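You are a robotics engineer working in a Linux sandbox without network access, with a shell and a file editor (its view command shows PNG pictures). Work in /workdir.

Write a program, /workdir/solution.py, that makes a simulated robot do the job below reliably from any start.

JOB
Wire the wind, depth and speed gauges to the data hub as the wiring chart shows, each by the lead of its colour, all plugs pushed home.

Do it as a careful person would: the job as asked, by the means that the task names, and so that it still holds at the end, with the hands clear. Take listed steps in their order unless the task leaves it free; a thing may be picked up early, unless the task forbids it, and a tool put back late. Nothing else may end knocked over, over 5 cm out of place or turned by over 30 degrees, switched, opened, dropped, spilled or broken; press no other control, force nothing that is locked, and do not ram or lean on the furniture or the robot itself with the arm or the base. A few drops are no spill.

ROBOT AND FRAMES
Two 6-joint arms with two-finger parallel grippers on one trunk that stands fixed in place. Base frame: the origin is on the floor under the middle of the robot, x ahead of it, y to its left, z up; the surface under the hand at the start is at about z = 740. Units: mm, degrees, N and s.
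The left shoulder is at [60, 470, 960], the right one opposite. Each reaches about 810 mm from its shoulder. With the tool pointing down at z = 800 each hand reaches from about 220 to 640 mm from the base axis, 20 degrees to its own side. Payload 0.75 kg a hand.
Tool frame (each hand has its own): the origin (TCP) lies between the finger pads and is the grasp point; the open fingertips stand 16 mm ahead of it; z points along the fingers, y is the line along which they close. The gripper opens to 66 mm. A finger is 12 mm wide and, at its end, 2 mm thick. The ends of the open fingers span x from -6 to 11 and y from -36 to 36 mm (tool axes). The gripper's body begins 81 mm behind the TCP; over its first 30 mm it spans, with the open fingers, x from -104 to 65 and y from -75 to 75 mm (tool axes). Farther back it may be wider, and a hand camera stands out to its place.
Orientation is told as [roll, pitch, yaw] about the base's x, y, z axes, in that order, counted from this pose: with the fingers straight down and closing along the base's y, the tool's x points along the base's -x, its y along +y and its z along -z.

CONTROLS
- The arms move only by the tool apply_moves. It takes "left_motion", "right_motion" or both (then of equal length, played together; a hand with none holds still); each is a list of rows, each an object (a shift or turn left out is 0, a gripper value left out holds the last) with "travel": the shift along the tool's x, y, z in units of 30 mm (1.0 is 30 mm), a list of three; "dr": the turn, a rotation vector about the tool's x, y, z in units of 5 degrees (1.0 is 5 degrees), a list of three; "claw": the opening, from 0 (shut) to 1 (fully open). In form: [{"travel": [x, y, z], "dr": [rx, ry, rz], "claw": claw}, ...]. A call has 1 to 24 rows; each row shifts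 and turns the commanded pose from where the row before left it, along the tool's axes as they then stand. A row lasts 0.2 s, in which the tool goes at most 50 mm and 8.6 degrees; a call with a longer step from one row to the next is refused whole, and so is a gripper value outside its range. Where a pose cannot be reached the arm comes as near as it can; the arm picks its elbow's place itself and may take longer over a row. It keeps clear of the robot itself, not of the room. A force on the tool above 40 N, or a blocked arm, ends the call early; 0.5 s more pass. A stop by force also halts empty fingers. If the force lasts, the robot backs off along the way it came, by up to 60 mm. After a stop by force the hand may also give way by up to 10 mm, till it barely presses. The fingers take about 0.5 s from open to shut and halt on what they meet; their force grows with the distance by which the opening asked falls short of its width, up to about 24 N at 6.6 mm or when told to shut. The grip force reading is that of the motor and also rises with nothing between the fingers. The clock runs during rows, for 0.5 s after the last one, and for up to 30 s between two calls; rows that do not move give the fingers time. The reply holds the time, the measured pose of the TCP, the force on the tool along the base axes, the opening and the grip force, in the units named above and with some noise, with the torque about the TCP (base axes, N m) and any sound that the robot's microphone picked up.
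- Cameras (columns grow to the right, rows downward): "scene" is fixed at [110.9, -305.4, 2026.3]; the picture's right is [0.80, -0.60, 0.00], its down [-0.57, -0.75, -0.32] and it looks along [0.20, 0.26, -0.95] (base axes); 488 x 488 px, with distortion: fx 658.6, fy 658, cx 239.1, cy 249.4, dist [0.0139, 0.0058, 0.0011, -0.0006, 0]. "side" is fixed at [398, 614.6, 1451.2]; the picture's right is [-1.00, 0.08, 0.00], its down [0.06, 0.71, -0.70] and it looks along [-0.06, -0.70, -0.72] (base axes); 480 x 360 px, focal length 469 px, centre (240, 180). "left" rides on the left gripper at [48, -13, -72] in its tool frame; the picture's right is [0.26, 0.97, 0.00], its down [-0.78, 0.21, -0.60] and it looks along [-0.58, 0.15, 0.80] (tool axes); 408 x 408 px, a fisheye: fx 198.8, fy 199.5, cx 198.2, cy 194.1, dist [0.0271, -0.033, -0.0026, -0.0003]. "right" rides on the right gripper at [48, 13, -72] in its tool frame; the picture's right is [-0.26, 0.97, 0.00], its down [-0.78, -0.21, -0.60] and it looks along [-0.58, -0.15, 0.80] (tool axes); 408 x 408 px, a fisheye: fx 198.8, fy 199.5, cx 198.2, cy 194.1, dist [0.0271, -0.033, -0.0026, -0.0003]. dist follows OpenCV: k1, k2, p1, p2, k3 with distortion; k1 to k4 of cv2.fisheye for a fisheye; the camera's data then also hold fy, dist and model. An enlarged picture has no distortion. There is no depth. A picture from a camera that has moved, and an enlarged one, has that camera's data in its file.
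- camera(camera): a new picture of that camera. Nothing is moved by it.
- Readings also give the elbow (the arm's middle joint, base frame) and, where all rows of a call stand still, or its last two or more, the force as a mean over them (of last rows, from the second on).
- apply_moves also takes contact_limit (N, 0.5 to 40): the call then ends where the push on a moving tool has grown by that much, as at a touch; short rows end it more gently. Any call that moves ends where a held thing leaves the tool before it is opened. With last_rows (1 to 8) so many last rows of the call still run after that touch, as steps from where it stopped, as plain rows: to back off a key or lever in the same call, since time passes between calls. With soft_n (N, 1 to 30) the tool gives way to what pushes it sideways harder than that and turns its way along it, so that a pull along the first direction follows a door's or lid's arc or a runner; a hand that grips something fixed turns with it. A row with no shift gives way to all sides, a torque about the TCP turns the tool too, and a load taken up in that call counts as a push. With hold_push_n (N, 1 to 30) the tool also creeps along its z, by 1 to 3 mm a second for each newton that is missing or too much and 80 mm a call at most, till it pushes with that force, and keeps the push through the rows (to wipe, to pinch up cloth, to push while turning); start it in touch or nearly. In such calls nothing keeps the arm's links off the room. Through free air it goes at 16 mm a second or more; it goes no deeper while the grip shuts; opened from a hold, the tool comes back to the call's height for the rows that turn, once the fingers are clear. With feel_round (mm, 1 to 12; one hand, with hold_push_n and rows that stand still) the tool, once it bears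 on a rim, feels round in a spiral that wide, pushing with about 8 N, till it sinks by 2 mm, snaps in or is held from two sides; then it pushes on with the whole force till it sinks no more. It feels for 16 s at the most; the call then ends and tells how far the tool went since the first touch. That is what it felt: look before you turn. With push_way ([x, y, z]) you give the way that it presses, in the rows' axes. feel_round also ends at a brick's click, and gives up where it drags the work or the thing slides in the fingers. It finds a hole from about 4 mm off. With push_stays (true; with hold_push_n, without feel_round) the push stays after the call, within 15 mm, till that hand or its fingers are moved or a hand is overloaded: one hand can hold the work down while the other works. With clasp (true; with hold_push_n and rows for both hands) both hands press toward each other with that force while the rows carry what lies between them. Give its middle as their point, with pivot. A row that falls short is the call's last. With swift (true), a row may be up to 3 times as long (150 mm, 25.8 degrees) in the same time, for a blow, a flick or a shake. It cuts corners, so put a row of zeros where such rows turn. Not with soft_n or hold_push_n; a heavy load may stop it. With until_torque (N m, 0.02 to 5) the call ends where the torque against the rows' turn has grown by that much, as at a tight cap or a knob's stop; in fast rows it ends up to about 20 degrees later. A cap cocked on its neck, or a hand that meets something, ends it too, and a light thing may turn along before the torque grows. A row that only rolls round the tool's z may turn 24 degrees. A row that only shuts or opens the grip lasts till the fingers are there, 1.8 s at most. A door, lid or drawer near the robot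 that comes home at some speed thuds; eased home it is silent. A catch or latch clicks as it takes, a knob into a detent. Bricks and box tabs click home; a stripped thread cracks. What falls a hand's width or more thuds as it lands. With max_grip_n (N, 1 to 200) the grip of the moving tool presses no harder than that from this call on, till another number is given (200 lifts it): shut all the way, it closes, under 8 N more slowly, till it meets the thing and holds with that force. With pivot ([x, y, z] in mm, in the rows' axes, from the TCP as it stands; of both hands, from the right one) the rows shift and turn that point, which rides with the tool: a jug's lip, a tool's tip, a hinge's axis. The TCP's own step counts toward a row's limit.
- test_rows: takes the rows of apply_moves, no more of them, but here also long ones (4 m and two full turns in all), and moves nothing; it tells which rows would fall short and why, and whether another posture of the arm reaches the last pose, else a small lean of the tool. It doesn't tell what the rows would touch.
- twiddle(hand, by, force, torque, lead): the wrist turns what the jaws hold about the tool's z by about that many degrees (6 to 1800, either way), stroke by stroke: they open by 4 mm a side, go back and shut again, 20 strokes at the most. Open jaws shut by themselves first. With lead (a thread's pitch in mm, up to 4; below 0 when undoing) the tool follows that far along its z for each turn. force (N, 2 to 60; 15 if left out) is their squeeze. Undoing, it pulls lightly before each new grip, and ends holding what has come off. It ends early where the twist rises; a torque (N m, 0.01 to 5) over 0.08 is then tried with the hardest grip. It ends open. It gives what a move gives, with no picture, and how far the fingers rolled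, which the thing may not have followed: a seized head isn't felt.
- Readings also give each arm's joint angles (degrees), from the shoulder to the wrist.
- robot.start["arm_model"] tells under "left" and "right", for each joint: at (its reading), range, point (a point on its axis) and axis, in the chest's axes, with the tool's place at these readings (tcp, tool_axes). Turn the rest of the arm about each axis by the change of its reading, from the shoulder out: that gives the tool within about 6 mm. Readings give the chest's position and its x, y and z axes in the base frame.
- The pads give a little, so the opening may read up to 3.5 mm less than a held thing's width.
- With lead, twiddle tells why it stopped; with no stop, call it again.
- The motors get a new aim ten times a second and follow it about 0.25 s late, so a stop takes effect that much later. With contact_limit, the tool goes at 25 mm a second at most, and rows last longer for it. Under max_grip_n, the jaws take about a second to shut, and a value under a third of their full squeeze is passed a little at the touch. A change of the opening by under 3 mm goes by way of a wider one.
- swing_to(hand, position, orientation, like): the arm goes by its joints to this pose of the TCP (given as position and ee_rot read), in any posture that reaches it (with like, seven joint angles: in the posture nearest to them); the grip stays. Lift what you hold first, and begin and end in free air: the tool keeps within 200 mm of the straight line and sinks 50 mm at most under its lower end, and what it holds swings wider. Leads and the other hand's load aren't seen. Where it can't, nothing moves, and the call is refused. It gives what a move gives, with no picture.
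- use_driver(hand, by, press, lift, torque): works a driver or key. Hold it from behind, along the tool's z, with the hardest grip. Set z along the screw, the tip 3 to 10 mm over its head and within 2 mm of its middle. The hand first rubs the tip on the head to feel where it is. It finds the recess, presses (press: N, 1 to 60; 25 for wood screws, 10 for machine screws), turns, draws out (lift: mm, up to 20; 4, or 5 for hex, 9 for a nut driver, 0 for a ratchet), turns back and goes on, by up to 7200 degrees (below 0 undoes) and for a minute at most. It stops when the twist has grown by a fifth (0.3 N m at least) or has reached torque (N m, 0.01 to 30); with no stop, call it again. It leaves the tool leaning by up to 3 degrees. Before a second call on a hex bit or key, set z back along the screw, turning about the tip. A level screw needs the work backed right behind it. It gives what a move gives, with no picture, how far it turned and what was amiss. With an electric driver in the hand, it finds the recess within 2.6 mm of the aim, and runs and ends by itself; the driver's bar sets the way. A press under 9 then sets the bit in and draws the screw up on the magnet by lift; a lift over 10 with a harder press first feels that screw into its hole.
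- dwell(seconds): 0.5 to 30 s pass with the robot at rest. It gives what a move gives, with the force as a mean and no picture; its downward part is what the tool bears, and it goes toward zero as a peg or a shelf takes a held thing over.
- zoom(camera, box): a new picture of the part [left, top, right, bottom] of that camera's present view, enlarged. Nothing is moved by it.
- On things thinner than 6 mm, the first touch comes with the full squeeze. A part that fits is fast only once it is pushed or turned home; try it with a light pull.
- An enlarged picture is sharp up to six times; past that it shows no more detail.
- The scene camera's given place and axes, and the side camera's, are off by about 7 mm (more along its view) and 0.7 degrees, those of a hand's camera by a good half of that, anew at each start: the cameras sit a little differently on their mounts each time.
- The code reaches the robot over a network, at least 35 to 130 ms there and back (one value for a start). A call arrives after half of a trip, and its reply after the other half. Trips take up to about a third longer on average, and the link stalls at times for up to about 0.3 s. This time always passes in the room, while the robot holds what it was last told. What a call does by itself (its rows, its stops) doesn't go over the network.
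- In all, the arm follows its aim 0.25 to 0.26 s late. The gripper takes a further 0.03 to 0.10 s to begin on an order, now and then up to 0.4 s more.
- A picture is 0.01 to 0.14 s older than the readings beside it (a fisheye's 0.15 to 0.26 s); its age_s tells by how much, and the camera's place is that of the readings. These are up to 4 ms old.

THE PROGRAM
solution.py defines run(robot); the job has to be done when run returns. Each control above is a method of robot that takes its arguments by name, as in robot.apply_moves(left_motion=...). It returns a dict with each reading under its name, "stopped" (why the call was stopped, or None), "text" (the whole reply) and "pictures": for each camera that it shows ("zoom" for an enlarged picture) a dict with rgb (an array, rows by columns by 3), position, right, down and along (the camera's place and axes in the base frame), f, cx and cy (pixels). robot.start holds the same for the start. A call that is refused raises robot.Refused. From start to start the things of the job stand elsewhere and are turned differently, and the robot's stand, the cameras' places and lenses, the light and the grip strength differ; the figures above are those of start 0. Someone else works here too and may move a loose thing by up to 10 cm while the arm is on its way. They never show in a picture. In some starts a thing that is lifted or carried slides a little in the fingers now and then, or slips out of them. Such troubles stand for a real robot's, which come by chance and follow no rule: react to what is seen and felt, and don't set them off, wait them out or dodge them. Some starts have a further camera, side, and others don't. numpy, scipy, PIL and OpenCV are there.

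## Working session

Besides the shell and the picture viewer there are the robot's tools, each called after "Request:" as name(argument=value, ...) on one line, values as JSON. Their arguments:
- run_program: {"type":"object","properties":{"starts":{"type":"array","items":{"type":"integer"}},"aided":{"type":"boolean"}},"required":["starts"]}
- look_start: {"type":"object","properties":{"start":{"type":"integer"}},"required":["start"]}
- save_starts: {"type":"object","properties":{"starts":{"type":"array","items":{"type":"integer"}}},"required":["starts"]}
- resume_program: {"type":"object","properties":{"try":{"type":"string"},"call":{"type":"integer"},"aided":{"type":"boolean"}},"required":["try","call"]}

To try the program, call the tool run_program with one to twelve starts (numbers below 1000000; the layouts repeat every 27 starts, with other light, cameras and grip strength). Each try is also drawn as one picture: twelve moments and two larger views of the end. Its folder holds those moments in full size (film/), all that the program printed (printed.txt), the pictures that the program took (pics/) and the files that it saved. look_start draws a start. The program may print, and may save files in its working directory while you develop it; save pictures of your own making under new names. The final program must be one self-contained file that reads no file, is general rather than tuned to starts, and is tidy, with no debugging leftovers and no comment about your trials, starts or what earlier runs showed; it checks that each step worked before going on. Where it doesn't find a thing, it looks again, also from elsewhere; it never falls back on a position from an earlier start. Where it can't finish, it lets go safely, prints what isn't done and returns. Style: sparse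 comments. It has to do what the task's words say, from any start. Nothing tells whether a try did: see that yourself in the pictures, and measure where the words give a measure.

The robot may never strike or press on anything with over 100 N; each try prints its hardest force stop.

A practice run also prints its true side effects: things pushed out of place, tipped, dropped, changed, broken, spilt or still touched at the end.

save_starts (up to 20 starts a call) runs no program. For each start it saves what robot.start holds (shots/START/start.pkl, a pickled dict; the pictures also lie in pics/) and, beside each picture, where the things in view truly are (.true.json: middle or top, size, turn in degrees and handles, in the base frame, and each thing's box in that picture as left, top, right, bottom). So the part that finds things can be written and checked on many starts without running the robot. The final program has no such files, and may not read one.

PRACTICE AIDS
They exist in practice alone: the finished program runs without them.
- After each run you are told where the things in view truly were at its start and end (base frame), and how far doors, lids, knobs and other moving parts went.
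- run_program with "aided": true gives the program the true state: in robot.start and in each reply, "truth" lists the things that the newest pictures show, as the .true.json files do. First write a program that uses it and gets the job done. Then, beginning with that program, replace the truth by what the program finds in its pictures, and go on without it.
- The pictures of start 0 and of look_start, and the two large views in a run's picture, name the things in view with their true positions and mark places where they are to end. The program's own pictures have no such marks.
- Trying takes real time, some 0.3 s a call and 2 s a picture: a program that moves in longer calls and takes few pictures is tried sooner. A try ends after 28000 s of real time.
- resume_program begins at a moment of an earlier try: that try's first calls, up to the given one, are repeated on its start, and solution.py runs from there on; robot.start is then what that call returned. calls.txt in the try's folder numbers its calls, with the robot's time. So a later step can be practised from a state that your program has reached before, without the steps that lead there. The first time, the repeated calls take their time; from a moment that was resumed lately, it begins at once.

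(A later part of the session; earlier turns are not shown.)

```bash
cd /workdir; cat dev/p2_arm.py
```

```text
# ---------------------------------------------------------------- the arms

class Chain:
    """An arm's kinematics, in the frame of its readings."""

    def __init__(self, start, side):
        model = start["arm_model"][side]
        chest = pose(start["chest position"], np.array(start["chest axes"], float).T)
        self.joints = np.flatnonzero(np.linalg.norm(model["axis"], axis=1) > 0.5)
        self.home = np.array(model["at"], float)[self.joints]
        self.limits = np.array(model["range"], float)[self.joints].T
        self.points = apply(chest, model["point"])[self.joints]
        self.axes = unit(np.array(model["axis"], float)[self.joints] @ chest[:3, :3].T)
        tool = Rotation.from_matrix(np.array(model["tool_axes"], float).T).as_matrix()
        self.tool = chest @ pose(model["tcp"], tool)

    def links(self, angles):
        """The joints' axes and points, and the tool's pose."""
        link, axes, points = np.eye(4), [], []
        for rotation, axis, point in zip(turn(self.axes * (angles - self.home)[:, None]), self.axes, self.points):
            axes.append(link[:3, :3] @ axis)
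            points.append(apply(link, point))
            link = link @ pose(point - rotation @ point, rotation)
        return axes, points, link @ self.tool

    def forward(self, angles):
        """The tool's pose, and how it changes with each joint."""
        axes, points, tool = self.links(angles)
        return tool, np.hstack([np.radians(np.cross(axes, tool[:3, 3] - points)), axes]).T

    def solve(self, target, angles):
        """The joint angles for a pose, next to the given ones; None if it is out of reach."""
        for _ in range(25):
            tool, slopes = self.forward(angles)
            miss = np.append(target[:3, 3] - tool[:3, 3], turn_vector(target[:3, :3] @ tool[:3, :3].T))
            if np.abs(miss).max() < 0.01:
                return angles
            step = np.linalg.solve(slopes.T @ slopes + 1e-3 * np.eye(6), slopes.T @ miss)
            angles = np.clip(angles + step * min(1, 25 / np.abs(step).max()), *self.limits)
        return None

    def stretch(self, target):
        """How far the wrist's middle lies from the shoulder for a pose."""
        return np.linalg.norm(apply(target @ inv(self.tool), self.points[4]) - self.points[1])

    def ease(self, target):
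        """By how many degrees a pose keeps clear of joint limits, straight joints and the trunk."""
        angles = self.solve(target, self.home)
        if angles is None:
            return -90.0
        room = np.minimum(angles - self.limits[0], self.limits[1] - angles).min()
        elbow = np.linalg.norm(self.links(angles)[1][2][:2])
        return min(room - 4, angles[2] - 38, angles[4] - 20, (elbow - TRUNK_CLEARANCE) / 3)


def straight_path(start, targets, step):
    for end in targets:
        shift, rotation = end[:3, 3] - start[:3, 3], turn_vector(start[:3, :3].T @ end[:3, :3])
        count = int(max(np.linalg.norm(shift) / step, np.linalg.norm(rotation) / min(step, 5.0))) + 1
        for share in np.arange(1, count + 1) / count:
            yield pose(start[:3, 3] + share * shift, start[:3, :3] @ turn(share * rotation))
        start = end


class Hand:
    """An arm with its gripper and camera, steered in the world frame."""

    def __init__(self, robot, side):
        self.robot, self.side = robot, side
        self.sign = 1 if side == "left" else -1
        self.chain = Chain(robot.start, side)
        self.reply = robot.start
        self.lens = robot.start["pictures"][side]
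        self.mount = inv(self.read_pose()) @ View(self.lens).frame
        self.mount_shift = np.zeros(3)
        self.tilt, self.shift = np.eye(3), np.zeros(3)
        self.slack, self.push, self.lag = np.zeros((3, 6))

    def read(self, name):
        return self.reply[f"{self.side}_{name}"]

    def read_pose(self):
        rotation = Rotation.from_euler("xyz", self.read("ee_rot"), degrees=True).as_matrix()
        return pose(self.read("position"), rotation @ TOOL_DOWN)

    def to_world(self, reading):
        return pose(reading[:3, 3] + self.shift, self.tilt @ reading[:3, :3])

    def to_reading(self, world):
        return pose(world[:3, 3] - self.shift, self.tilt.T @ world[:3, :3])

    @property
    def pose(self):
        return self.to_world(self.read_pose())

    @property
    def width(self):
        return self.read("gripper_width")

    def ease(self, target):
        return self.chain.ease(self.to_reading(target))

    def near(self, target, margin):
        return self.chain.stretch(self.to_reading(target)) < 590 - margin

    def correct(self, change, views=()):
        """Takes in that the hand, and the views it has just taken, truly stand changed by this."""
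        reading, truly = self.read_pose(), change @ self.pose
        self.tilt, self.shift = truly[:3, :3] @ reading[:3, :3].T, truly[:3, 3] - reading[:3, 3]
        for view in views:
            view.frame = change @ view.frame

    def play(self, rows):
        for first in range(0, len(rows), 24):
            try:
                self.reply = self.robot.apply_moves(**{f"{self.side}_motion": rows[first:first + 24]})
            except self.robot.Refused as refusal:
                raise Trouble(f"a move was refused: {refusal}") from refusal
            if self.reply["stopped"]:
                self.slack, self.push, self.lag = np.zeros((3, 6))
                raise Trouble(f"the {self.side} hand was stopped: {self.reply['stopped']}")

    def angles(self):
        angles = self.chain.solve(self.read_pose(), np.array(self.read("joint angles"))[self.chain.joints])
        if angles is None:
            raise Trouble(f"the {self.side} arm is at the end of its reach")
        return angles

    def move(self, *targets, step=24.0, opening=None, rest=0, way=None, force=0.0):
        """Takes the TCP along straight lines, adding to each joint what its friction swallows.

        way is a direction in which the hand may meet something, and force a further push in it.
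        The joints' aims then stay ahead of the hand, and the next free move takes that back.
        """
        angles, slack, before = self.angles(), self.slack, self.push + self.lag
        aim = self.chain.forward(angles + slack + before)[0]
        push, lag = np.zeros((2, 6))
        if way is not None:
            slopes = self.chain.forward(angles)[1]
            push = force * way @ slopes[:3] / JOINT_STIFFNESS
            lag = self.lag - np.linalg.solve(slopes, np.append(way * (way @ slopes[:3] @ self.lag), np.zeros(3)))
        places = list(straight_path(self.read_pose(), [self.to_reading(target) for target in targets], step))
        rows = []
        for count, place in enumerate(places, 1):
            wanted = self.chain.solve(place, angles)
            if wanted is None:
                raise Trouble(f"the way is out of the {self.side} arm's reach")
            moving = np.abs(wanted - angles) > JOINT_GRAIN
            slack = np.where(moving, np.sign(wanted - angles) * JOINT_PLAY, slack)
            angles = np.where(moving, wanted, angles)
            lead = before + (push + lag - before) * count / len(places)
            for goal in straight_path(aim, [self.chain.forward(angles + slack + lead)[0]], 45.0):
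                change = inv(aim) @ goal
                rows.append({"travel": (change[:3, 3] / 30).tolist(), "dr": (turn_vector(change[:3, :3]) / 5).tolist()})
                aim = goal
        if opening is not None:
            rows[0]["claw"] = opening / FULL_OPENING
        self.slack, self.push, self.lag = slack, push, lag
        self.play(rows + [{"travel": [0, 0, 0]}] * rest)
        if way is not None:
            self.lag = lag + angles - self.angles()
        elif np.linalg.norm(self.pose[:3, 3] - targets[-1][:3, 3]) > 35:
            raise Trouble(f"the {self.side} hand fell short")

    def grip(self, opening):
        self.play([{"claw": opening / FULL_OPENING}])

    def retreat(self):
        """Lets go and draws the hand up and toward its shoulder, whatever its posture."""
        self.grip(APPROACH_OPENING)
        now = self.read_pose()
        way = unit(unit(self.chain.points[1] - now[:3, 3]) + 2 * UP)
        self.play([{"travel": (0.5 * way @ now[:3, :3]).tolist()}] * 5)

    def view(self, data):
        reading = View(data).frame @ inv(self.mount)
        return View(data, self.to_world(reading) @ pose(self.mount_shift) @ inv(reading))

    def look(self):
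        return self.view(self.robot.camera(camera=self.side)["pictures"][self.side])

    def zoom(self, box):
        return self.view(self.robot.zoom(camera=self.side, box=box)["pictures"]["zoom"])

    def box(self, points):
        """The part of the camera's picture that holds the points."""
        whole = View(self.lens)
        whole.frame = self.pose @ pose(self.mount_shift) @ self.mount
        return whole.box(points)

    def find_fingertips(self, stations):
        """Finds how the camera sits on the hand, from the open fingertips: dark at every station."""
        across = np.array([0, self.width / 2, 0])
        box = self.box(apply(self.pose, cube(FINGERTIP, [10, 44, 8])))
        brightness = 0
        for station in stations:
            self.move(station, rest=2)
            view = self.zoom(box)
            brightness = np.maximum(brightness, cv2.GaussianBlur(view.rgb.max(2), (0, 0), 1.0))
        view.frame = self.mount
        pixels = np.argwhere(brightness < 0.6 * np.percentile(brightness, 70))[:, ::-1]
        rays = []
        for side in (across, -across):
            root, end = view.project(FINGERTIP + side + [[0, 0, -22] + 0.25 * side, [0, 0, 0]])
            near = pixels[np.linalg.norm(pixels - end, axis=1) < np.linalg.norm(root - end)]
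            if not len(near):
                return False
            rays.append(view.ray(near[(near @ (end - root)).argmax()]))
        depths = np.linalg.lstsq(np.stack([rays[0], -rays[1]], 1), 2 * across, rcond=None)[0]
        seen = view.eye + depths[:, None] * rays
        shift = FINGERTIP - seen.mean(0)
        if np.linalg.norm(shift) > 16 or np.abs(seen[0] - seen[1] - 2 * across).max() > 1.8:
            return False
        self.mount_shift = shift
        return True

    def look_down(self, panel, region):
        """Enlarged pictures of the gauges and of a region of their frame, set right by the displays."""
        first = self.zoom(self.box(apply(panel, GAUGE_ROW)))
        rough, eye = spot_panel(first, panel, (70, 70)), pose(first.eye)
        if rough is None:
            raise Trouble(f"the {self.side} hand doesn't see the gauges")
        sights = unit(np.array([apply(frame, DISPLAY_MIDDLE - 50 * LEFT) for frame in (panel, rough)]) - first.eye)
        rough = eye @ pose(rotation=turn(np.degrees(np.cross(*sights)))) @ inv(eye) @ panel
        views = [first, self.zoom(self.box(apply(rough, region)))]
        seen, share = fit_displays(views, rough, eye, [6, 6, 6, 2, 2, 2])
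        if share < 0.7:
            raise Trouble(f"the {self.side} hand doesn't see the gauges clearly")
        for view in views:
            view.frame = panel @ inv(seen) @ view.frame
        return views

    def find_sockets(self, panel, view):
        """Corrects the hand's pose, however far off, by the rings in its view; tells whether it could."""
        seen = match_rings(view, panel)
        if seen is None:
            return False
        self.correct(panel @ inv(seen), [view])
        shares = self.sight_panel(panel, [view], [8, 8, 8, 3, 3, 3], (3, 2, 1, 1))
        return sum(share > 0.6 for share in shares.values()) >= 3

    def find_ring(self, panel, y):
        """Corrects the hand's place by a ring that shows near to where a socket should."""
        offsets = spot_rings(self.look(), panel) - [y, 0]
        for offset in offsets[np.linalg.norm(offsets, axis=1) < 22][:1]:
            self.correct(pose(-panel[:3, 1:3] @ offset))

    def sight_panel(self, panel, views, spread, reaches):
        """Corrects the hand's pose by the panel's edges in its views; tells how well each ring showed."""
        pictures = [(view, paleness(view.rgb)) for view in views]
        seen, marks = fit_shape(panel, pose(self.pose[:3, 3]), spread, pictures, panel_outline, reaches, 15)
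        shares = ring_shares(marks)
        if max(shares.values()) > 0.2:
            self.correct(panel @ inv(seen), views)
        return shares
```

```bash
cd /workdir; sed -n 1,310p dev/p3_job.py
```

```text
# ---------------------------------------------------------------- grips

def tool_pose(position, heading=0.0, pitch=0.0):
    return pose(position, turn([0, 0, heading]) @ turn([0, -pitch, 0]) @ TOOL_DOWN)


def grip_pose(pitch, heading=0.0):
    """The tool's pose in the frame of a plug that it grips from above."""
    return tool_pose([GRIP_X, 0, 1 - PLUG_HALF], heading, pitch) @ pose(-FINGERTIP)


GRIP_X = -19.0
STAND_OFF = 35.0
MOST_STEPS = 30
PLUG_WIDTHS = (13.0, 17.5)
CABLE_WIDTHS = (0.8, 4.8)
PLUGGING_GRIPS = (grip_pose(25), grip_pose(16))
MOVING_GRIPS = (grip_pose(15), grip_pose(0), grip_pose(25), grip_pose(0, 180), grip_pose(20, 180), grip_pose(-12))
HAND_CORNERS = np.array([[x, y, -81] for x in (-104, -20, 65) for y in (-70, 0, 70)] + [[60, 0, -60]], float)
FINGER_ZONE = plane_grid([GRIP_X - 10, -18, 0], [1.5, 0, 0], [0, 1, 0], (15, 37)).reshape(-1, 3)
LYING = PLUG_HALF - SOCKET_HEIGHT
COUNTER_HALVES = [cube([-110, y, 0], [200, 175, 40]) for y in (135, -175)]
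LABELS = cube([120, -50, 110], [110, 260, 100])

# A place to grip a lead: a plug's pose, or a like one on its cable, so far behind the plug.
Handle = namedtuple("Handle", "cost pose behind opening")
# How to move a plug; without a place to put it down, it goes into its socket.
Plan = namedtuple("Plan", "hand handle grip place")


def middle_of(plug):
    return apply(plug, PLUG_MIDDLE)


def distance(first, second):
    return np.linalg.norm(middle_of(first) - middle_of(second))


def lying_plug(middle, heading):
    return level_pose(middle, heading) @ pose(-PLUG_MIDDLE)


# ---------------------------------------------------------------- the job

class Job:
    def __init__(self, robot):
        self.robot = robot
        self.hands = [Hand(robot, side) for side in ("left", "right")]
        self.camera = None  # the fixed camera that shows the panel
        self.camera_shift = np.eye(4)
        self.panel = None
        self.top = None
        self.wiring = {}  # socket: colour
        self.order = []
        self.seated = {}  # socket: the gap that its plug shows when home
        self.proud = {}  # socket: the gap of a plug that isn't home
        self.loose = {}  # colour: the poses of the plugs on the counter
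        self.misses = []  # hands and places where a grip failed
        self.clearings = 0
        self.held = None  # the pose of the held plug in the tool's frame

    def socket(self, y, roll=0.0):
        return self.panel @ pose([0, y, 0], turn([roll, 0, 0]))

    def local(self, points):
        return apply(inv(self.panel), points)

    def sockets(self, colour):
        return sorted(y for y, wanted in self.wiring.items() if wanted == colour)

    def open_sockets(self, colour):
        return [y for y in self.sockets(colour) if y not in self.seated and y not in self.proud]

    def anchors(self, colour):
        return [self.socket(y) for y in self.sockets(colour) if y not in self.open_sockets(colour)]

    def park(self, hand, aside=470, height=1020):
        rest = tool_pose([330, aside * hand.sign, height], pitch=(height - 1020) / 5)
        if np.linalg.norm(hand.pose[:3, 3] - rest[:3, 3]) > 40:
            hand.move(raised(hand.pose, max(TABLE_Z + 160 - hand.pose[2, 3], 0)), rest)

    # Looking

    def fixed_view(self, points):
        """An enlarged picture of the points from the fixed camera."""
        box = View(self.robot.start["pictures"][self.camera], self.camera_shift).box(points)
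        return View(self.robot.zoom(camera=self.camera, box=box)["pictures"]["zoom"], self.camera_shift)

    def find_panel(self):
        """The panel's pose; its known height sets the fixed camera's right."""
        for rest in ((470, 1020), (200, 1140), (330, 1140)):
            self.clear_view(*rest)
            for self.camera in [name for name in ("scene", "side") if name in self.robot.start["pictures"]]:
                rough = spot_panel(self.fixed_view(cube([540, 0, TABLE_Z + 80], [150, 450, 40])))
                if rough is None:
                    continue
                views = [self.fixed_view(apply(rough, half)) for half in COUNTER_HALVES]
                panel, share = fit_displays(views, rough, rough @ pose([40, -50, 50]), [10, 10, 12, 0.01, 0.01, 3])
                if share > 0.55:
                    self.camera_shift = pose((TABLE_Z + SOCKET_HEIGHT - panel[2, 3]) * UP)
                    return self.camera_shift @ panel
        raise Trouble("the gauges aren't to be seen")

    def hand_view(self, hand, station, region):
        """An enlarged picture of a region from a hand held high."""
        try:
            hand.move(self.panel @ station, opening=FULL_OPENING, rest=3)
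            return hand.look_down(self.panel, region)
        finally:
            self.clear_view()

    def read_chart(self):
        for back, height, pitch in ((230, 310, 55), (190, 270, 60), (270, 330, 50)):
            for hand in self.hands:
                station = tool_pose([-back, 80 * hand.sign - 50, height], pitch=pitch)
                with suppress(Trouble):
                    return read_wiring(self.hand_view(hand, station, LABELS), self.panel)
        return read_wiring(self.fixed_view(apply(self.panel, LABELS)), self.panel)

    def overviews(self):
        """Ways to get pictures of the counter's two halves, the handiest first."""
        eye = View(self.robot.start["pictures"][self.camera]).eye
        if unit(eye - apply(self.panel, [-120, -50, LYING]))[2] > 0.89:
            yield lambda: [self.fixed_view(apply(self.panel, half)) for half in COUNTER_HALVES]
        for back, aside, height in ((300, 170, 360), (250, 200, 330)):
            yield lambda: [self.hand_view(hand, tool_pose([-back, aside * hand.sign - 30, height], pitch=29), half)
                           for hand, half in zip(self.hands, COUNTER_HALVES)]

    def gap(self, views, y):
        """How far the plug in a socket stands out from home; None if there is none."""
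        half, colour = int(y < -20), self.wiring[y]
        plug, share = fit_plug(views[half], colour, self.socket(y), [4, 2, 0.1, 0.1, 2, 2], (5, 3, 3))
        gap, aside, _ = PLUG_MIDDLE - apply(inv(self.socket(y)), middle_of(plug))
        body, _ = views[half].sample(apply(plug, plane_grid([-28, -4, 0], [2, 0, 0], [0, 2, 0], (12, 5))))
        filled = colour_masks(body / self.top.whites[half])[colour].mean()
        return gap if filled + share > (0.7 if y in self.seated else 1.3) and gap < 8 and abs(aside) < 4 else None

    def loose_plugs(self, colour):
        """The plugs of a colour that lie on the counter, as many as it has open sockets."""
        sights = [(eye, unit(middle_of(anchor) - eye)) for anchor in self.anchors(colour) for eye in self.top.eyes]
        plugs = [plug for score, plug in self.top.plugs(colour) if score > 0.45
                 and all(np.linalg.norm(np.cross(middle_of(plug) - eye, sight)) > 12 for eye, sight in sights)]
        return plugs[:len(self.open_sockets(colour))]

    def take_stock(self, views):
        """Finds which plugs are home, which stand proud and where the others lie; tells whether all showed."""
        self.top = TopView(views, self.panel @ pose([-160, -20, LYING]), (175, 345))
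        gaps = {y: gap for y in self.wiring if (gap := self.gap(views, y)) is not None}
        self.proud = {y: gap for y, gap in gaps.items() if gap > self.seated.get(y, -np.inf) + 2.2}
        self.seated = {y: self.seated[y] for y in gaps if y not in self.proud}
        self.loose = {colour: self.loose_plugs(colour) if self.open_sockets(colour) else [] for colour in COLOURS}
        return len(gaps) + sum(map(len, self.loose.values())) == len(self.wiring)

    def survey(self):
        """Takes stock, and again from elsewhere while a plug is missing."""
        self.top = None
        for overview in self.overviews():
            with suppress(Trouble):
                if self.take_stock(overview()):
                    return
        if self.top is None:
            raise Trouble("the counter isn't to be seen")

    def hidden_plug(self, colour):
        """A plug that doesn't show is taken to be where its cable ends, and is drawn out by that."""
        for known in self.anchors(colour):
            path = self.top.follow(colour, known)
            if len(path) * CABLE_STEP > 120:
                plug = path[-1] @ level_pose([0, 0, 0], 180) @ pose(-SLEEVE_END)
                self.misses += [(hand, plug) for hand in self.hands] * 4
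                return [plug]
        return []

    def prepare(self, hand):
        """Ties a hand's readings to its fingertips and to the panel."""
        y = 95 if hand.sign > 0 else -137
        for back in (220, 245, 195):
            stations = [self.panel @ tool_pose([d - back, y + d, 70]) for d in (-20, 0, 20)]
            hand.move(raised(stations[0], 80), opening=FULL_OPENING)
            if hand.find_fingertips(stations):
                break
        for aside, back in ((0, 87), (-25, 110), (25, 130)):
            hand.move(self.panel @ tool_pose([-back, y + aside, 76], pitch=40), rest=3)
            if hand.find_sockets(self.panel, hand.look()):
                return
        raise Trouble(f"the {hand.side} hand doesn't see the sockets")

    # Planning

    def fits(self, hand, tool, margin=0.0):
        """Whether a hand can stand and hover there, clear of the panel and above what stands beside it."""
        x, y, z = apply(inv(self.panel) @ tool, HAND_CORNERS).T
        needed = np.where(x > -15, np.clip(42 + 0.5 * x, 35, 80), np.where((y < -320) | (y > 235), 24, -30))
        return (bool(np.all(z > needed)) and hand.near(raised(tool, 55), margin - 10)
                and hand.ease(tool) > margin)

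    def roll_for(self, hand, grip, y):
        """The least roll about the pin with which a hand reaches a socket."""
        for roll in -hand.sign * np.arange(0, 31, 5):
            if hand.ease(self.socket(y, roll) @ pose([3, 0, 0]) @ grip) > 2:
                return roll
        return None

    def takers(self, y):
        """The hands and grips that can plug into a socket, the handiest first."""
        options = [(self.roll_for(hand, grip, y), rank, hand, grip)
                   for hand in self.hands for rank, grip in enumerate(PLUGGING_GRIPS)]
        options = sorted((o for o in options if o[0] is not None), key=lambda o: abs(o[0]) + 12 * o[1])
        return [(hand, grip) for _, _, hand, grip in options]

    def pairs(self, colour):
        """A lead's loose plugs with their sockets, in an order that neither crosses nor drags it."""
        plugs, sockets = self.loose[colour], self.open_sockets(colour)
        if len(plugs) < len(sockets):
            return [(plug, min(sockets, key=lambda y: distance(plug, self.socket(y)))) for plug in plugs]
        left = sum((plug[:3, 1] for plug in plugs), self.panel[:3, 1])

        def rank(pair):
            ways = [(distance(plug, self.socket(pair[1])), plug is pair[0]) for plug in plugs]
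            return sum(-way if own else 5 * max(way - CABLE_LENGTH, 0) for way, own in ways)

        return sorted(zip(sorted(plugs, key=lambda plug: middle_of(plug) @ left), sockets), key=rank)

    def clearance(self, colours, points):
        """How far points lie outside the loops that these leads are yet to form."""
        x, y, _ = np.moveaxis(self.local(points), -1, 0)
        least, corner = np.full(np.shape(x), np.inf), 55
        for colour in filter(self.open_sockets, colours):
            low, high = self.sockets(colour)
            depth = np.sqrt(max(CABLE_LENGTH ** 2 - 1.7 * (high - low) ** 2, 0)) / 2 - SLEEVE_END[0]
            beyond = np.stack([-x - depth, np.maximum(low - y, y - high)]) + corner
            outside = np.linalg.norm(np.maximum(beyond, 0), axis=0) + np.minimum(beyond.max(0), 0) - corner
            least = np.minimum(least, outside)
        return least

    def in_the_way(self, order):
        """The loose plugs that a lead wired before theirs would cover, the longest way first."""
        covered = [(colour, plug, y) for rank, colour in enumerate(order) for plug, y in self.pairs(colour)
                   if self.clearance(order[:rank], middle_of(plug)) < 28]
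        return sorted(covered, key=lambda task: -distance(task[1], self.socket(task[2])))

    def best_order(self):
        """The order of the leads: few plugs in the way, and the long ways last."""
        ways = {colour: sum(distance(plug, self.socket(y)) for plug, y in self.pairs(colour)) for colour in self.loose}
        return min(permutations(sorted(ways)), key=lambda order: 250 * len(self.in_the_way(order))
                   - sum(rank * ways[colour] for rank, colour in enumerate(order)))

    def handle(self, colour, place, behind):
        """Rates a place to grip by the room that the fingers have there."""
        half = CABLE_HALF if behind else PLUG_HALF
        zone, beside = apply(place, FINGER_ZONE), np.abs(FINGER_ZONE[:, 1]) - half
        met = self.top.at(self.top.others(colour), zone) | self.top.at(self.top.masks[colour], zone) & (beside > 7)
        room = np.sort(np.append(beside[met], [10] * 4))[3]
        x, y, _ = self.local(zone).T
        under = any(np.any((x > -60) & (np.abs(y - taken) < 14)) for taken in [*self.seated, *self.proud])
        cost = 2 * max(8 - room, 0) + 20 * np.clip(3.5 - room, 0, 5) + 250 * under
        cost += 30 + 0.12 * behind if behind else 0
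        return Handle(cost, place, behind, 2 * (half + np.clip(room - 1.5, 3, 6)))

    def handles(self, colour, plug):
        """Where to grip a plug or its cable, the best first."""
        handles = [self.handle(colour, plug, 0.0)]
        for count, point in list(enumerate(self.top.follow(colour, plug), 1))[2:52:2]:
            behind = count * CABLE_STEP + GRIP_X - SLEEVE_END[0]
            handles.append(self.handle(colour, point @ pose([-GRIP_X, 0, 0]), behind))
        return sorted(handles, key=lambda handle: handle.cost)

    def swept(self, colours):
        """What lies inside these leads' loose loops, as a picture; it would be dragged along."""
        picture = np.zeros(self.top.seen.shape, np.uint8)
        for colour in colours:
            points = [point[:3, 3] for plug in self.loose[colour] for point in [plug] + self.top.follow(colour, plug)]
            if points:
                cv2.fillConvexPoly(picture, cv2.convexHull(self.top.cells(np.array(points))[:, ::-1].copy()), 1)
        return picture

    def resting_places(self, colour, plug, handle):
        """Places on the counter where a plug could be put down, as (cost, pose), the best first."""
        taken = cv2.morphologyEx(np.uint8(self.top.masks[colour]), cv2.MORPH_OPEN, np.ones((7, 7))) > 0
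        taken &= np.linalg.norm(self.top.grid - middle_of(plug), axis=2) > 22
        room = cv2.distanceTransform(np.uint8(~(taken | self.top.others(colour))), cv2.DIST_L2, 5) * self.top.CELL
        edge = self.local(apply(self.top.frame, [self.top.front_edge(), 0, 0]))[0]
        earlier = self.order[:self.order.index(colour)]

        # A plug drawn by its cable trails, and so points back to where it lay.
        x, y, heading = np.mgrid[-280:-69:10, -265:201:15, -90:91:181 if handle.behind else 15].reshape(3, -1)
        middles = apply(self.panel, np.stack([x, y, np.full(len(x), LYING)], 1))
        back = middle_of(plug) - middles
        heading = np.degrees(np.arctan2(back[:, 1], back[:, 0])) if handle.behind else heading + heading_of(self.panel)
        ways = turn(np.outer(heading, UP))[:, :, 0]
        tails = middles - max(handle.behind, 60) * ways
        spines = middles[:, None] + ways[:, None] * np.array([22, 7, -3, -13, -28])[:, None]
        travel, turning = np.linalg.norm(back, axis=1), np.abs(wrap(heading - heading_of(handle.pose)))

        cost = -np.minimum((self.top.at(room, spines) + [15, 0, 0, 0, 10]).min(1), 35)
        cost += 0.04 * travel + 0.06 * np.abs(heading) + 0.04 * turning
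        cost += 1.5 * np.maximum(50 - self.clearance(earlier, middles), 0)
        cost += 40 * self.top.at(self.swept(earlier), spines).max(1)
        cost += 3 * np.maximum(edge + 18 - x, 0) + np.maximum(edge + 15 - self.local(tails)[:, 0], 0)
        for bight in self.top.follow(colour, plug)[:45][-1:]:
            cost += 25 * (1 - (unit(middles - bight[:3, 3]) * ways).sum(1))
        for partner in self.anchors(colour) + [other for other in self.loose[colour] if other is not plug]:
            cost += 0.12 * np.maximum(200 - np.linalg.norm(middles - middle_of(partner), axis=1), 0)
        for anchor in self.anchors(colour):
            taut = np.linalg.norm(tails - apply(anchor, SLEEVE_END), axis=1) + max(handle.behind, 60) + 30
            cost += 5 * np.maximum(taut - CABLE_LENGTH, 0)
        if handle.behind:
            cost += 2 * np.maximum(70 - travel, 0) + 0.5 * np.maximum(turning - 50, 0)
```

```bash
cd /workdir; sed -n 310,600p dev/p3_job.py
```

```text
            cost += 2 * np.maximum(70 - travel, 0) + 0.5 * np.maximum(turning - 50, 0)
        return [(cost[k], lying_plug(middles[k], heading[k])) for k in cost.argsort()[:2500]]

    def relay(self, colour, plug, handle, givers, takers, urgent, limit):
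        """The best hand, grip and place for putting a plug down, if it can be where a taker reaches it."""
        best = (100 + limit, None)
        for cost, place in self.resting_places(colour, plug, handle) if givers else []:
            if cost >= best[0]:
                break
            if not any(self.fits(hand, place @ grip, 6) for hand, grip in takers):
                cost += 150 if urgent else 25
            goal = place @ pose([-handle.behind, 0, 0])
            for hand, grip in givers if cost < best[0] else []:
                if hand.near(raised(goal @ grip, 65), 0) and self.fits(hand, goal @ grip, 1):
                    best = (cost, Plan(hand, handle, grip, goal))
                    break
        return best[1]

    def plan(self, colour, plug, y, aside, limit):
        """How to take a plug toward its socket with a grip that costs no more than the limit."""
        takers = self.takers(y)
        for handle in self.handles(colour, plug):
            failed = [hand for hand, place in self.misses if distance(place, handle.pose) < 40]
            hands = [hand for hand in self.hands if handle.cost + 45 * failed.count(hand) <= limit]
            direct = not aside and not handle.behind
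            for hand, grip in takers if direct else []:
                if hand in hands and self.fits(hand, plug @ grip):
                    return Plan(hand, handle, grip, None)
            givers = [(hand, grip) for grip in MOVING_GRIPS for hand in hands if self.fits(hand, handle.pose @ grip)]
            if plan := self.relay(colour, plug, handle, givers, takers, direct, limit):
                return plan
        return None

    def tasks(self):
        """What could be done next, the best first: plug, socket, whether it only goes aside, dearest grip."""
        for task in self.in_the_way(self.order) if self.clearings < 4 else []:
            yield *task, True, 70
        for colour in filter(self.open_sockets, self.order):
            self.loose[colour] = self.loose[colour] or self.hidden_plug(colour)
            for limit in (70, 140, 250, 400):
                for plug, y in self.pairs(colour):
                    yield colour, plug, y, False, limit

    # Handling

    def locate(self, hand, colour, plug, grip):
        """A lying plug's pose as the hand sees it from close above."""
        near = TopView([hand.look()], pose(middle_of(plug)), (70, 70)).plugs(colour)
        near = [seen for _, seen in near if distance(seen, plug) < 35]
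        if not near:
            raise Trouble(f"the {colour} plug isn't where it was")
        plug = near[0]
        for _ in range(3):
            if not self.fits(hand, plug @ grip, -4):
                raise Trouble(f"the {colour} plug has moved out of reach")
            hand.move(raised(plug @ grip, 32), step=10, rest=2)
            view = hand.zoom(hand.box(apply(plug, cube([-20, 0, 0], [32, 16, 14]))))
            seen, share = fit_plug(view, colour, plug, [4, 4, 3, 3, 3, 8], (6, 4, 2, 1, 1))
            if share < 0.45:
                raise Trouble(f"the {colour} plug isn't clearly to be seen")
            middle = middle_of(seen)
            middle[2] = max(middle[2], TABLE_Z + PLUG_HALF - 2)
            before, plug = plug, lying_plug(middle, heading_of(seen))
            if distance(before, plug) < 7 and abs(wrap(heading_of(before) - heading_of(plug))) < 10:
                break
        return plug

    def locate_cable(self, hand, colour, place):
        """A place on a cable as the hand sees it from close above."""
        point = place @ pose([GRIP_X, 0, CABLE_HALF - PLUG_HALF])
        near = TopView([hand.look()], pose(point[:3, 3]), (45, 45))
        shown = cv2.GaussianBlur(np.float32(near.masks[colour]), (0, 0), 1.2)
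        line = np.outer(np.arange(-10, 11, 2), [1, 0, 0])
        options = [(aside, bend) for aside in range(-12, 13) for bend in range(-20, 21, 10)]
        scores = [near.at(shown, apply(point @ level_pose([0, aside, 0], bend), line)).mean() - 0.01 * abs(aside)
                  for aside, bend in options]
        if max(scores) < 0.35:
            raise Trouble(f"the {colour} cable isn't where it was")
        aside, bend = options[np.argmax(scores)]
        return place @ level_pose([GRIP_X, aside, 0], bend) @ pose([-GRIP_X, 0, 0])

    def close_on(self, hand, place, grip, widths):
        hand.move(raised(place @ grip, 18), step=6)
        hand.move(place @ grip, step=4, way=-UP)
        hand.move(hand.pose)
        hand.grip(0)
        if not widths[0] < hand.width < widths[1]:
            raise Trouble(f"the fingers closed to {hand.width} mm")
        self.held = inv(grip)

    def pick(self, hand, colour, handle, grip):
        above = pose([0, 15 * hand.sign, 140]) @ handle.pose @ grip
        hand.move(above, raised(handle.pose @ grip, 55), opening=APPROACH_OPENING, rest=2)
        if handle.behind:
            place, widths = raised(self.locate_cable(hand, colour, handle.pose), -4), CABLE_WIDTHS
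        else:
            place, widths = self.locate(hand, colour, handle.pose, grip), PLUG_WIDTHS
        if handle.opening < APPROACH_OPENING:
            hand.grip(handle.opening)
        self.close_on(hand, place, grip, widths)
        back = np.clip(self.local(hand.pose[:3, 3])[0] + 65, 0, 20)
        hand.move(pose(30 * UP - back * self.panel[:3, 0]) @ hand.pose, step=8, rest=2)

    def carry(self, hand, goal):
        """Takes the held plug over the other leads to a pose."""
        ends = [hand.pose @ self.held, goal]
        height = TABLE_Z + SOCKET_HEIGHT + 30
        stations = [raised(end, max(height - end[2, 3], 0)) for end in ends] + [goal]
        hand.move(*[station @ inv(self.held) for station in stations], step=15, rest=2)

    def let_go(self, hand):
        hand.move(hand.pose)
        hand.grip(APPROACH_OPENING)
        away = np.cross(np.cross(hand.pose[:3, 1], UP), hand.pose[:3, 1])
        self.held = None
        hand.move(pose(55 * away) @ hand.pose, step=10)

    def put_down(self, hand, place):
        self.carry(hand, raised(place, 12))
        hand.move(raised(place, 1.5) @ inv(self.held), step=4, way=-UP)
        self.let_go(hand)

    def pin_tip(self, hand, socket):
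        """Where the held plug's pin ends, in the socket's frame."""
        return apply(inv(socket) @ hand.pose @ self.held, [PIN_LENGTH, 0, 0])

    def aim(self, socket, depth, aside=(0, 0)):
        """The tool's pose that brings the pin's end to a depth in the socket."""
        return socket @ pose([depth - PIN_LENGTH, *aside]) @ inv(self.held)

    def sight(self, hand, y, reaches):
        """Measures the socket and the held plug with the same camera; tells how well the ring showed."""
        plug = hand.pose @ self.held
        points = np.vstack([apply(plug, cube([-20, 0, 0], [22, 11, 11])),
                            apply(self.socket(y), cube([0, 0, 0], [0, 13, 13]))])
        views = [hand.look(), hand.zoom(hand.box(points))]
        shares = hand.sight_panel(self.panel, views, [3, 3, 3, 1, 1, 1], reaches)
        plug, share = fit_plug(views[1], self.wiring[y], hand.pose @ self.held, [4, 1.5, 3, 2, 8, 2], (6, 4, 2, 1, 1))
        if share < 0.45:
            raise Trouble(f"the {self.wiring[y]} plug isn't in the fingers as it should be")
        self.held = inv(hand.pose) @ plug
        return shares[y]

    def line_up(self, hand, y, socket):
        """Holds the plug straight before its socket, with the whole ring in sight."""
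        for _ in range(4):
            ring = self.sight(hand, y, (6, 4, 2, 1, 1))
            if ring < 0.3:
                hand.find_ring(self.panel, y)
            elif np.linalg.norm(turn_vector((inv(hand.pose) @ self.aim(socket, 0))[:3, :3])) < 5:
                return
            hand.move(self.aim(socket, -STAND_OFF), step=6, rest=2)
        raise Trouble("the socket isn't clearly to be seen")

    def enter(self, hand, socket, aside):
        """Nudges the pin into the socket's mouth."""
        for _ in range(3):
            hand.move(self.aim(socket, -3, aside), step=1.5)
            if np.linalg.norm(self.pin_tip(hand, socket)[1:] - aside) < 1.4:
                break
            hand.move(self.aim(socket, -12, aside), step=3)
            hand.move(self.aim(socket, -7, aside), step=1.5)
        for _ in range(3):
            hand.move(self.aim(socket, 4.5, aside), step=1.0, way=socket[:3, 0])
            tip = self.pin_tip(hand, socket)
            if tip[0] > 2.2 or np.linalg.norm(tip[1:] - aside) > 2.2:
                break
        return tip[0] > 2.2

    def push_home(self, hand, y, socket):
        """Pushes harder and harder till the plug snaps in, then looks whether it is home."""
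        for force in (4, 9, 13, 17, 22, 27):
            tip = self.pin_tip(hand, socket)
            if np.linalg.norm(tip[1:]) > 4:
                return False
            goal = self.aim(socket, max(tip[0], PIN_LENGTH), tip[1:] / 2)
            hand.move(goal, step=1.0, rest=3, way=socket[:3, 0], force=force)
            if snapped := "snap" in hand.reply["text"]:
                break
        hand.move(hand.pose, rest=2)
        self.sight(hand, y, (2, 1, 1))
        return self.pin_tip(hand, socket)[0] > PIN_LENGTH - (2.0 if snapped else 0.5)

    def plug_in(self, hand, y, grip):
        socket = self.socket(y, self.roll_for(hand, grip, y))
        self.carry(hand, socket @ pose([-STAND_OFF - PIN_LENGTH, 0, 0]))
        for aside in np.array([(0, 0), (0, 0), (0, -1.3), (0, 1.3), (1.3, 0), (-1.3, 0)]):
            self.line_up(hand, y, socket)
            hand.move(self.aim(socket, -10), step=4, rest=2)
            self.sight(hand, y, (3, 2, 1, 1))
            if self.enter(hand, socket, aside) and self.push_home(hand, y, socket):
                self.seated[y] = 0.0
                self.let_go(hand)
                return
            hand.move(self.aim(socket, -10), self.aim(socket, -STAND_OFF), step=3, rest=2)
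        raise Trouble(f"the {self.wiring[y]} plug doesn't go home")

    def push_again(self, hand, y, grip):
        """Grips a plug that stands proud of its socket and pushes it home."""
        socket = self.socket(y, self.roll_for(hand, grip, y))
        plug = socket @ pose([-self.proud[y], 0, 0])
        hand.move(raised(plug @ grip, 110), raised(pose([-20, 0, 0]) @ plug @ grip, 35), opening=APPROACH_OPENING, rest=3)
        hand.sight_panel(self.panel, [hand.look()], [4, 4, 4, 1, 1, 1], (5, 3, 2, 1, 1))
        self.close_on(hand, plug, grip, PLUG_WIDTHS)
        self.sight(hand, y, (2, 1, 1))
        if not self.push_home(hand, y, socket):
            raise Trouble(f"the {self.wiring[y]} plug doesn't go home")
        self.seated[y] = self.proud[y]
        self.let_go(hand)

    def recover(self, hand):
        """Puts down what the hand may hold, and takes the hand up."""
        if self.held is not None and hand.width > 1:
            plug = inv(self.panel) @ hand.pose @ self.held
            back = self.panel @ pose([min(-80 - plug[0, 3], 0), 0, 0])
            place = back @ level_pose([*plug[:2, 3], LYING + 2], heading_of(plug))
            self.held, held = None, self.held
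            hand.move(back @ plug @ inv(held), place @ inv(held), step=6)
        self.let_go(hand)

    def step(self):
        """Does the next thing that can be done."""
        for y in self.proud:
            hand, grip = self.takers(y)[0]
            return self.attempt(hand, lambda: self.push_again(hand, y, grip))
        for colour, plug, y, aside, limit in self.tasks():
            if plan := self.plan(colour, plug, y, aside, limit):
                break
        else:
            raise Trouble("no hand can get at a loose plug")
        hand, handle, grip, place = plan
        self.clearings += aside
        if not self.attempt(hand, lambda: self.pick(hand, colour, handle, grip)):
            self.misses.append((hand, handle.pose))
        elif place is None:
            self.attempt(hand, lambda: self.plug_in(hand, y, grip))
        else:
            self.attempt(hand, lambda: self.put_down(hand, place))

    def attempt(self, hand, action):
        """Runs an action; if it fails, leaves the hand empty and clear."""
        try:
            action()
            return True
        except Trouble:
            try:
                self.recover(hand)
            except Trouble:
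                self.held = None
                hand.retreat()
            return False

    def clear_view(self, *rest):
        for hand in self.hands:
            if not any(self.attempt(hand, lambda: self.park(hand, *rest)) for _ in range(3)):
                raise Trouble(f"the {hand.side} arm doesn't get out of the way")

    def work(self):
        self.panel = self.find_panel()
        for hand in self.hands:
            self.clear_view()
            if not any(self.attempt(hand, lambda: self.prepare(hand)) for _ in range(2)):
                raise Trouble(f"the {hand.side} hand doesn't see the sockets")
        self.clear_view()
        self.wiring = self.read_chart()
        self.survey()
        self.order = self.best_order()
        for _ in range(MOST_STEPS):
            if len(self.seated) == len(self.wiring):
                return
            self.step()
            self.clear_view()
            self.survey()


def run(robot):
    job = Job(robot)
    try:
        job.work()
    except Trouble as trouble:
        print(f"Gave up: {trouble}.")
        with suppress(Trouble):
            job.clear_view()
    if not job.wiring:
        print("Not done: no lead is plugged in.")
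    for y, colour in job.wiring.items():
        if y not in job.seated:
            print(f"Not done: the {colour} lead isn't home in {'the hub' if y in HUB_SOCKETS else 'its gauge'}.")
```

```bash
cd /workdir; cat dev/wrap.py dev/wrap2.py dev/short.py dev/build.py dev/load.py dev/brief.sh dev/sheet.py; cat tmp/q7.py tmp/q8.py
```

```text
# ================================================================ DEV WRAPPER
import pickle as _pk, os as _os, time as _time, traceback as _tb, functools as _ft
np.set_printoptions(suppress=True, linewidth=220, precision=1)
_N = [0]; _STATE = {'t': 0, 'calls': 0, 'truth': None}
_os.makedirs('dbg', exist_ok=True)
def _save(tag, obj):
    _N[0] += 1
    _pk.dump(obj, open(f'dbg/{_N[0]:04d}_{tag}.pkl', 'wb'))
    return _N[0]
def say(*a):
    with open('log.txt', 'a') as f: print(f"[{_STATE['calls']:3d} {_STATE['t']:4.0f}]", *a, file=f)
def fp(T): return f"{T[:3,3]} r{turn_vector(T[:3,:3])}"
def truth_plugs():
    return [(t['name'][0], t['centre'], round(wrap(t['yaw'] + 90)), t['tilt']) for t in (_STATE['truth'] or []) if 'plug' in t['name']]
class _Rec:
    def __init__(s, robot): s._r = robot; s.start = robot.start; s.Refused = robot.Refused; s.f = open('calls.pkl', 'wb')
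    def __getattr__(s, name):
        def call(**kw):
            r = getattr(s._r, name)(**kw)
            _STATE['calls'] += 1; _STATE['t'] = r.get('time', _STATE['t']) or _STATE['t']
            if r.get('truth'): _STATE['truth'] = r['truth']
            _pk.dump((name, kw, r), s.f); s.f.flush()
            for l in (r.get('text') or '').split('\n'):
                if 'sound' in l.lower() or 'heard' in l.lower(): say('   SOUND', l)
            if r.get('stopped'): say('   STOP', r['stopped'])
            return r
        return call
_fit0 = fit_shape
def fit_shape(frame, pivot, spread, pictures, outline, reaches, least_step):
    out, marks = _fit0(frame, pivot, spread, pictures, outline, reaches, least_step)
    _N[0] += 1
    if _STATE.get('mute'): return out, marks
    for k, ((view, _), (pts, hits)) in enumerate(zip(pictures, marks)):
        im = np.ascontiguousarray(view.rgb[..., ::-1])
        im = cv2.resize(im, None, fx=1.5, fy=1.5)
        for u, h in zip(view.project(apply(out, pts)), hits):
            if np.all(np.abs(u) < 2000): cv2.circle(im, tuple(int(v) for v in ((u + .5) * 1.5 - .5).round()), 1, (0, 255, 0) if h else (255, 0, 255), -1)
        if view.eye[2] < 1300: im = im[::-1, ::-1]
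        cv2.imwrite(f"dbg/{_STATE['calls']:03d}_{_N[0]:03d}_{outline.__name__[:-8]}{k}.jpg", im, [1, 88])
    return out, marks
def _trace(cls, name, show=lambda r, *a, **k: r):
    f = getattr(cls, name)
    @_ft.wraps(f)
    def g(*a, **k):
        try: r = f(*a, **k)
        except Trouble as e:
            say(name, 'TROUBLE', e); _STATE['troubles'] = _STATE.get('troubles', 0) + 1; raise
        say(name, show(r, *a, **k))
        return r
    setattr(cls, name, g)
_trace(Hand, 'find_fingertips', lambda r, h, *a: f"{h.side} {r} {h.mount_shift}")

_rel = lambda j, T: "({:.0f},{:.0f} h{:.0f})".format(*j.local(middle_of(T))[:2], heading_of(T))
_trace(Job, 'find_panel', lambda r, j: fp(r))
def _px(j, p):
    return tuple(int(v) for v in (((p - j.top.grid[0, 0]) @ j.top.frame[:3, :2]) / j.top.CELL).round()[::-1])
def _draw(j, marks=()):
    im = np.ascontiguousarray(np.uint8(np.clip(j.top.rgb[..., ::-1] * 180, 0, 255)))
    for p, col in [(p, (0, 255, 0)) for ps in j.loose.values() for p in ps] + list(marks):
        cv2.arrowedLine(im, _px(j, apply(p, [-35, 0, 0])), _px(j, apply(p, [10, 0, 0])), col, 1, tipLength=0.2)
    cv2.imwrite(f"dbg/top{_STATE['top']:03d}.png", im[::-1, ::-1])
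def _sv(r, j):
    _STATE['top'] = _STATE['calls']; _draw(j)
    return ' '.join(c[0] + ':' + ''.join(_rel(j, p) for p in ps) for c, ps in sorted(j.loose.items()) if ps) + f" seated { {y: round(float(_STATE['gaps'][y]), 1) for y in j.seated} } eyes {j.top.eyes[:, 2]} all {r}" + (f" PROUD {j.proud}" if j.proud else '')
_trace(Job, 'take_stock', lambda r, j, v: _sv(r, j))
_g0 = Job.gap
def _g(j, v, y):
    r = _g0(j, v, y); _STATE.setdefault('gaps', {})[y] = r; return r
Job.gap = _g
_trace(Job, 'read_chart', lambda r, j: f"{r} " + ('OK' if r == _W else 'WRONG CHART'))
_W = {55.0: "yellow", -137.5: "yellow", 0.0: "blue", 137.5: "blue", -55.0: "red", -237.5: "red"}
_trace(Hand, 'look_down', lambda r, h, *a: f"{h.side} eye {r.eye} was {(h.pose @ pose(h.mount_shift) @ h.mount)[:3, 3]}")
_trace(Hand, 'find_sockets', lambda r, h, *a: f"{h.side} {r} shift {h.shift} tilt {turn_vector(h.tilt)}")
_rw0 = read_wiring
def read_wiring(view, panel):
    _save('chart', (view.__dict__, panel))
    try: return _rw0(view, panel)
    except Trouble as e:
        say('read_wiring TROUBLE', e); raise
_fd0 = fit_displays
def fit_displays(*a):
    r = _fd0(*a); say('   displays', round(r[1], 2), fp(r[0])); return r
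def _gp(g): return f"pitch {np.degrees(np.arcsin(np.hypot(g[0,2], g[1,2]))):.0f}{' flip' if g[0,0] > 0 else ''}"
def _pl(r, j, c, p, y, aside, limit):
    if r is None: return f"NONE {c} {_rel(j, p)} -> {y} {aside} {limit}"
    h = r[1]
    _draw(j, [(h.pose, (255, 0, 255))] + ([(r[3], (255, 255, 255))] if r[3] is not None else []))
    return f"{c} {_rel(j, p)} -> {y}: {r[0].side} {_gp(r[2])} " + ('ASIDE ' if aside else '') + (f'CABLE{h.behind:.0f} ' if h.behind else '') + (f'cost {h.cost:.0f} open {h.opening:.0f} ' if h.cost else '') + (f"RELAY to {_rel(j, r[3])}" if r[3] is not None else f"roll {j.roll_for(r[0], r[2], y)}")
_trace(Job, 'plan', _pl)
_trace(Job, 'locate', lambda r, j, h, c, p, g: f"{middle_of(r) - middle_of(p)} {wrap(heading_of(r) - heading_of(p)):.0f}")
_trace(Job, 'pick', lambda r, j, h, *a: f"width {h.width}")
_trace(Job, 'sight', lambda r, j, h, y, *a: f"ring {r:.2f} tip {j.pin_tip(h, j.socket(y))} apex {apply(inv(j.held), FINGERTIP)} pitch {np.degrees(np.arcsin(j.held[2,0])):.1f} shift {h.shift} tilt {turn_vector(h.tilt)}")
_trace(Job, 'enter', lambda r, j, h, s, a: f"{r} {a} {j.pin_tip(h, s)}")
_trace(Job, 'push_home', lambda r, j, h, y, s: f"{r} {j.pin_tip(h, s)}")
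_trace(Job, 'hidden_plug', lambda r, j, c: f"{c} {[_rel(j, p) for p in r]}")
_trace(Job, 'locate_cable', lambda r, j, h, c, p: f"{middle_of(r) - middle_of(p)} {wrap(heading_of(r) - heading_of(p)):.0f}")
_mv0 = Hand.move
def _mv(h, *t, **k):
    _mv0(h, *t, **k)
    j = _STATE.get('job')
    if j is not None and j.held is not None and k.get('step', 24) <= 3:
        tip = j.local(apply(h.pose @ j.held, [PIN_LENGTH, 0, 0])); y = min(SOCKETS, key=lambda y: abs(y - tip[1]))
        say('      tip', tip - [0, y, 0], 'push' if 'way' in k else '', k.get('force', ''), h.read('ft_force'))
Hand.move = _mv
_in0 = Job.__init__
def _in(j, r): _in0(j, r); _STATE['job'] = j
Job.__init__ = _in
for _n in ('put_down', 'plug_in', 'recover', 'push_again', 'prepare'): _trace(Job, _n, lambda *a: '')
_fp0 = fit_plug
def fit_plug(*a):
    _STATE['mute'] = a[0].eye[2] > 1050
    r = _fp0(*a)
    if r[1] < 0.65 and not _STATE['mute']: say('   low plug share', round(r[1], 2))
    _STATE['mute'] = False
    return r
_run0 = run
def run(robot):
    robot = _Rec(robot)
    try: _run0(robot)
    finally:
        say('END'); print('calls', _STATE['calls'], 'troubles', _STATE.get('troubles', 0))


def _short(j):
    j.panel = j.find_panel()
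    for hand in j.hands:
        j.clear_view(); j.attempt(hand, lambda: j.prepare(hand))
    j.clear_view(); j.wiring = _W
    for back, height, pitch in ((230, 310, 55), (190, 270, 60)):
        for hand in j.hands:
            try: say(read_wiring(j.hand_view(hand, tool_pose([-back, 80 * hand.sign - 50, height], pitch=pitch), LABELS), j.panel) == _W)
            except Trouble as e: say('chart', e)
    for o in j.overviews():
        try:
            v = o(); _save('over', ([w.__dict__ for w in v], j.panel)); j.take_stock(v)
        except Trouble as e: say('over', e)
Job.work = _short
import sys
parts = ['p1_core', 'p2_arm'] + sys.argv[1:]
open('/workdir/solution.py', 'w').write(''.join(open(f'/workdir/dev/{p}.py').read() for p in parts))
compile(open('/workdir/solution.py').read(), 'solution.py', 'exec')
import pickle,glob,os,sys
import numpy as np
np.set_printoptions(suppress=True,linewidth=220,precision=2)
def calls(run):
    out=[]
    with open(f'/workdir/runs/{run}/calls.pkl','rb') as f:
        while True:
            try: out.append(pickle.load(f))
            except EOFError: return out
def lib(*parts):
    ns={}
    exec(''.join(open(f'/workdir/dev/{p}.py').read() for p in ('p1_core','p2_arm')+parts),ns); return ns
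#!/bin/bash
# brief log of a run
grep -E "plan|TROUBLE|STOP|PROUD|pop|thud|hidden_plug|WRONG|recover|low plug|False|push_again|END" runs/$1/log.txt | cut -c1-170
import sys,cv2,numpy as np,os
def sheet(ims,cols,out,labels=None):
    H=max(i.shape[0] for i in ims);W=max(i.shape[1] for i in ims)
    rows=(len(ims)+cols-1)//cols
    S=np.zeros((rows*H,cols*W,3),np.uint8)
    for k,im in enumerate(ims):
        im=im.copy()
        if labels: cv2.putText(im,str(labels[k]),(4,16),0,0.5,(0,255,0),1,cv2.LINE_AA)
        S[k//cols*H:k//cols*H+im.shape[0],k%cols*W:k%cols*W+im.shape[1]]=im
    cv2.imwrite(out,S)
if __name__=='__main__':
    out,cols,*fs=sys.argv[1:]
    sheet([cv2.imread(f) for f in fs],int(cols),out,[os.path.basename(f)[:-4] for f in fs])
import sys; sys.path.insert(0,'dev')
from load import *
import glob,time
L=lib('p3_job'); globals().update(L)
N=level_pose([500,50,782],0)
for run in ['024_start%d'%s for s in (113,117,126,248,220,14)]+['015_start%d'%s for s in (0,1,2,6,9,11)]:
    c=calls(run); print(run)
    i=0
    first=[k for k,(n,kw,r) in enumerate(c[:14]) if n in('zoom','camera') and kw['camera'] in('scene','side')]
    for k in first[::3]:
        P=c[k][2]['pictures']; v=View(P.get('zoom',P.get('scene'))); t=time.time()
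        r=spot_panel(v,N,(140,240))
        if r is None: print('none'); continue
        vs=[View(c[k+d][2]['pictures']['zoom']) for d in (1,2)]
        p,sh=fit_displays(vs,r,r@pose([40,-50,50]),[10,10,12,.01,.01,3])
        print('  ',c[k][1]['camera'],r[:3,3].round(),round(heading_of(r)),p[:3,3].round(1),round(heading_of(p),1),round(sh,2),round(time.time()-t,1))
    if run<'02': continue
    p[2,3]=782
    for n,kw,r in c:
        if n=='camera' and r['pictures'][kw['camera']]['position'][2]>1000:
            q=spot_panel(View(r['pictures'][kw['camera']]),p,(80,80)); print(None if q is None else (q-p)[:2,3].round(),end='; ')
    print()
import sys; sys.path.insert(0,'dev')
from load import *
import glob,time
L=lib('p3_job'); globals().update(L)
W={55.0: "yellow", -137.5: "yellow", 0.0: "blue", 137.5: "blue", -55.0: "red", -237.5: "red"}
for f in sorted(glob.glob('runs/024*/dbg/*chart.pkl')):
    d,P=pickle.load(open(f,'rb')); v=View.__new__(View); v.__dict__=d
    rough=spot_panel(v,P,(60,60)); eye=pose(v.eye)
    sights = unit(np.array([apply(frame, DISPLAY_MIDDLE - 50 * LEFT) for frame in (P, rough)]) - v.eye)
    rough = eye @ pose(rotation=turn(np.degrees(np.cross(*sights)))) @ inv(eye) @ P
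    seen,sh=fit_displays([v],rough,eye,[6,6,6,2,2,2]); v.frame=P@inv(seen)@v.frame
    print(f[5:18],round(v.focal[0]),v.rgb.shape,round(sh,2),(seen-P)[:3,3].round(1),turn_vector(seen[:3,:3]@P[:3,:3].T).round(1),end=' ')
    try: print(read_wiring(v,v,P)==W)
    except Trouble as e: print(e)
```

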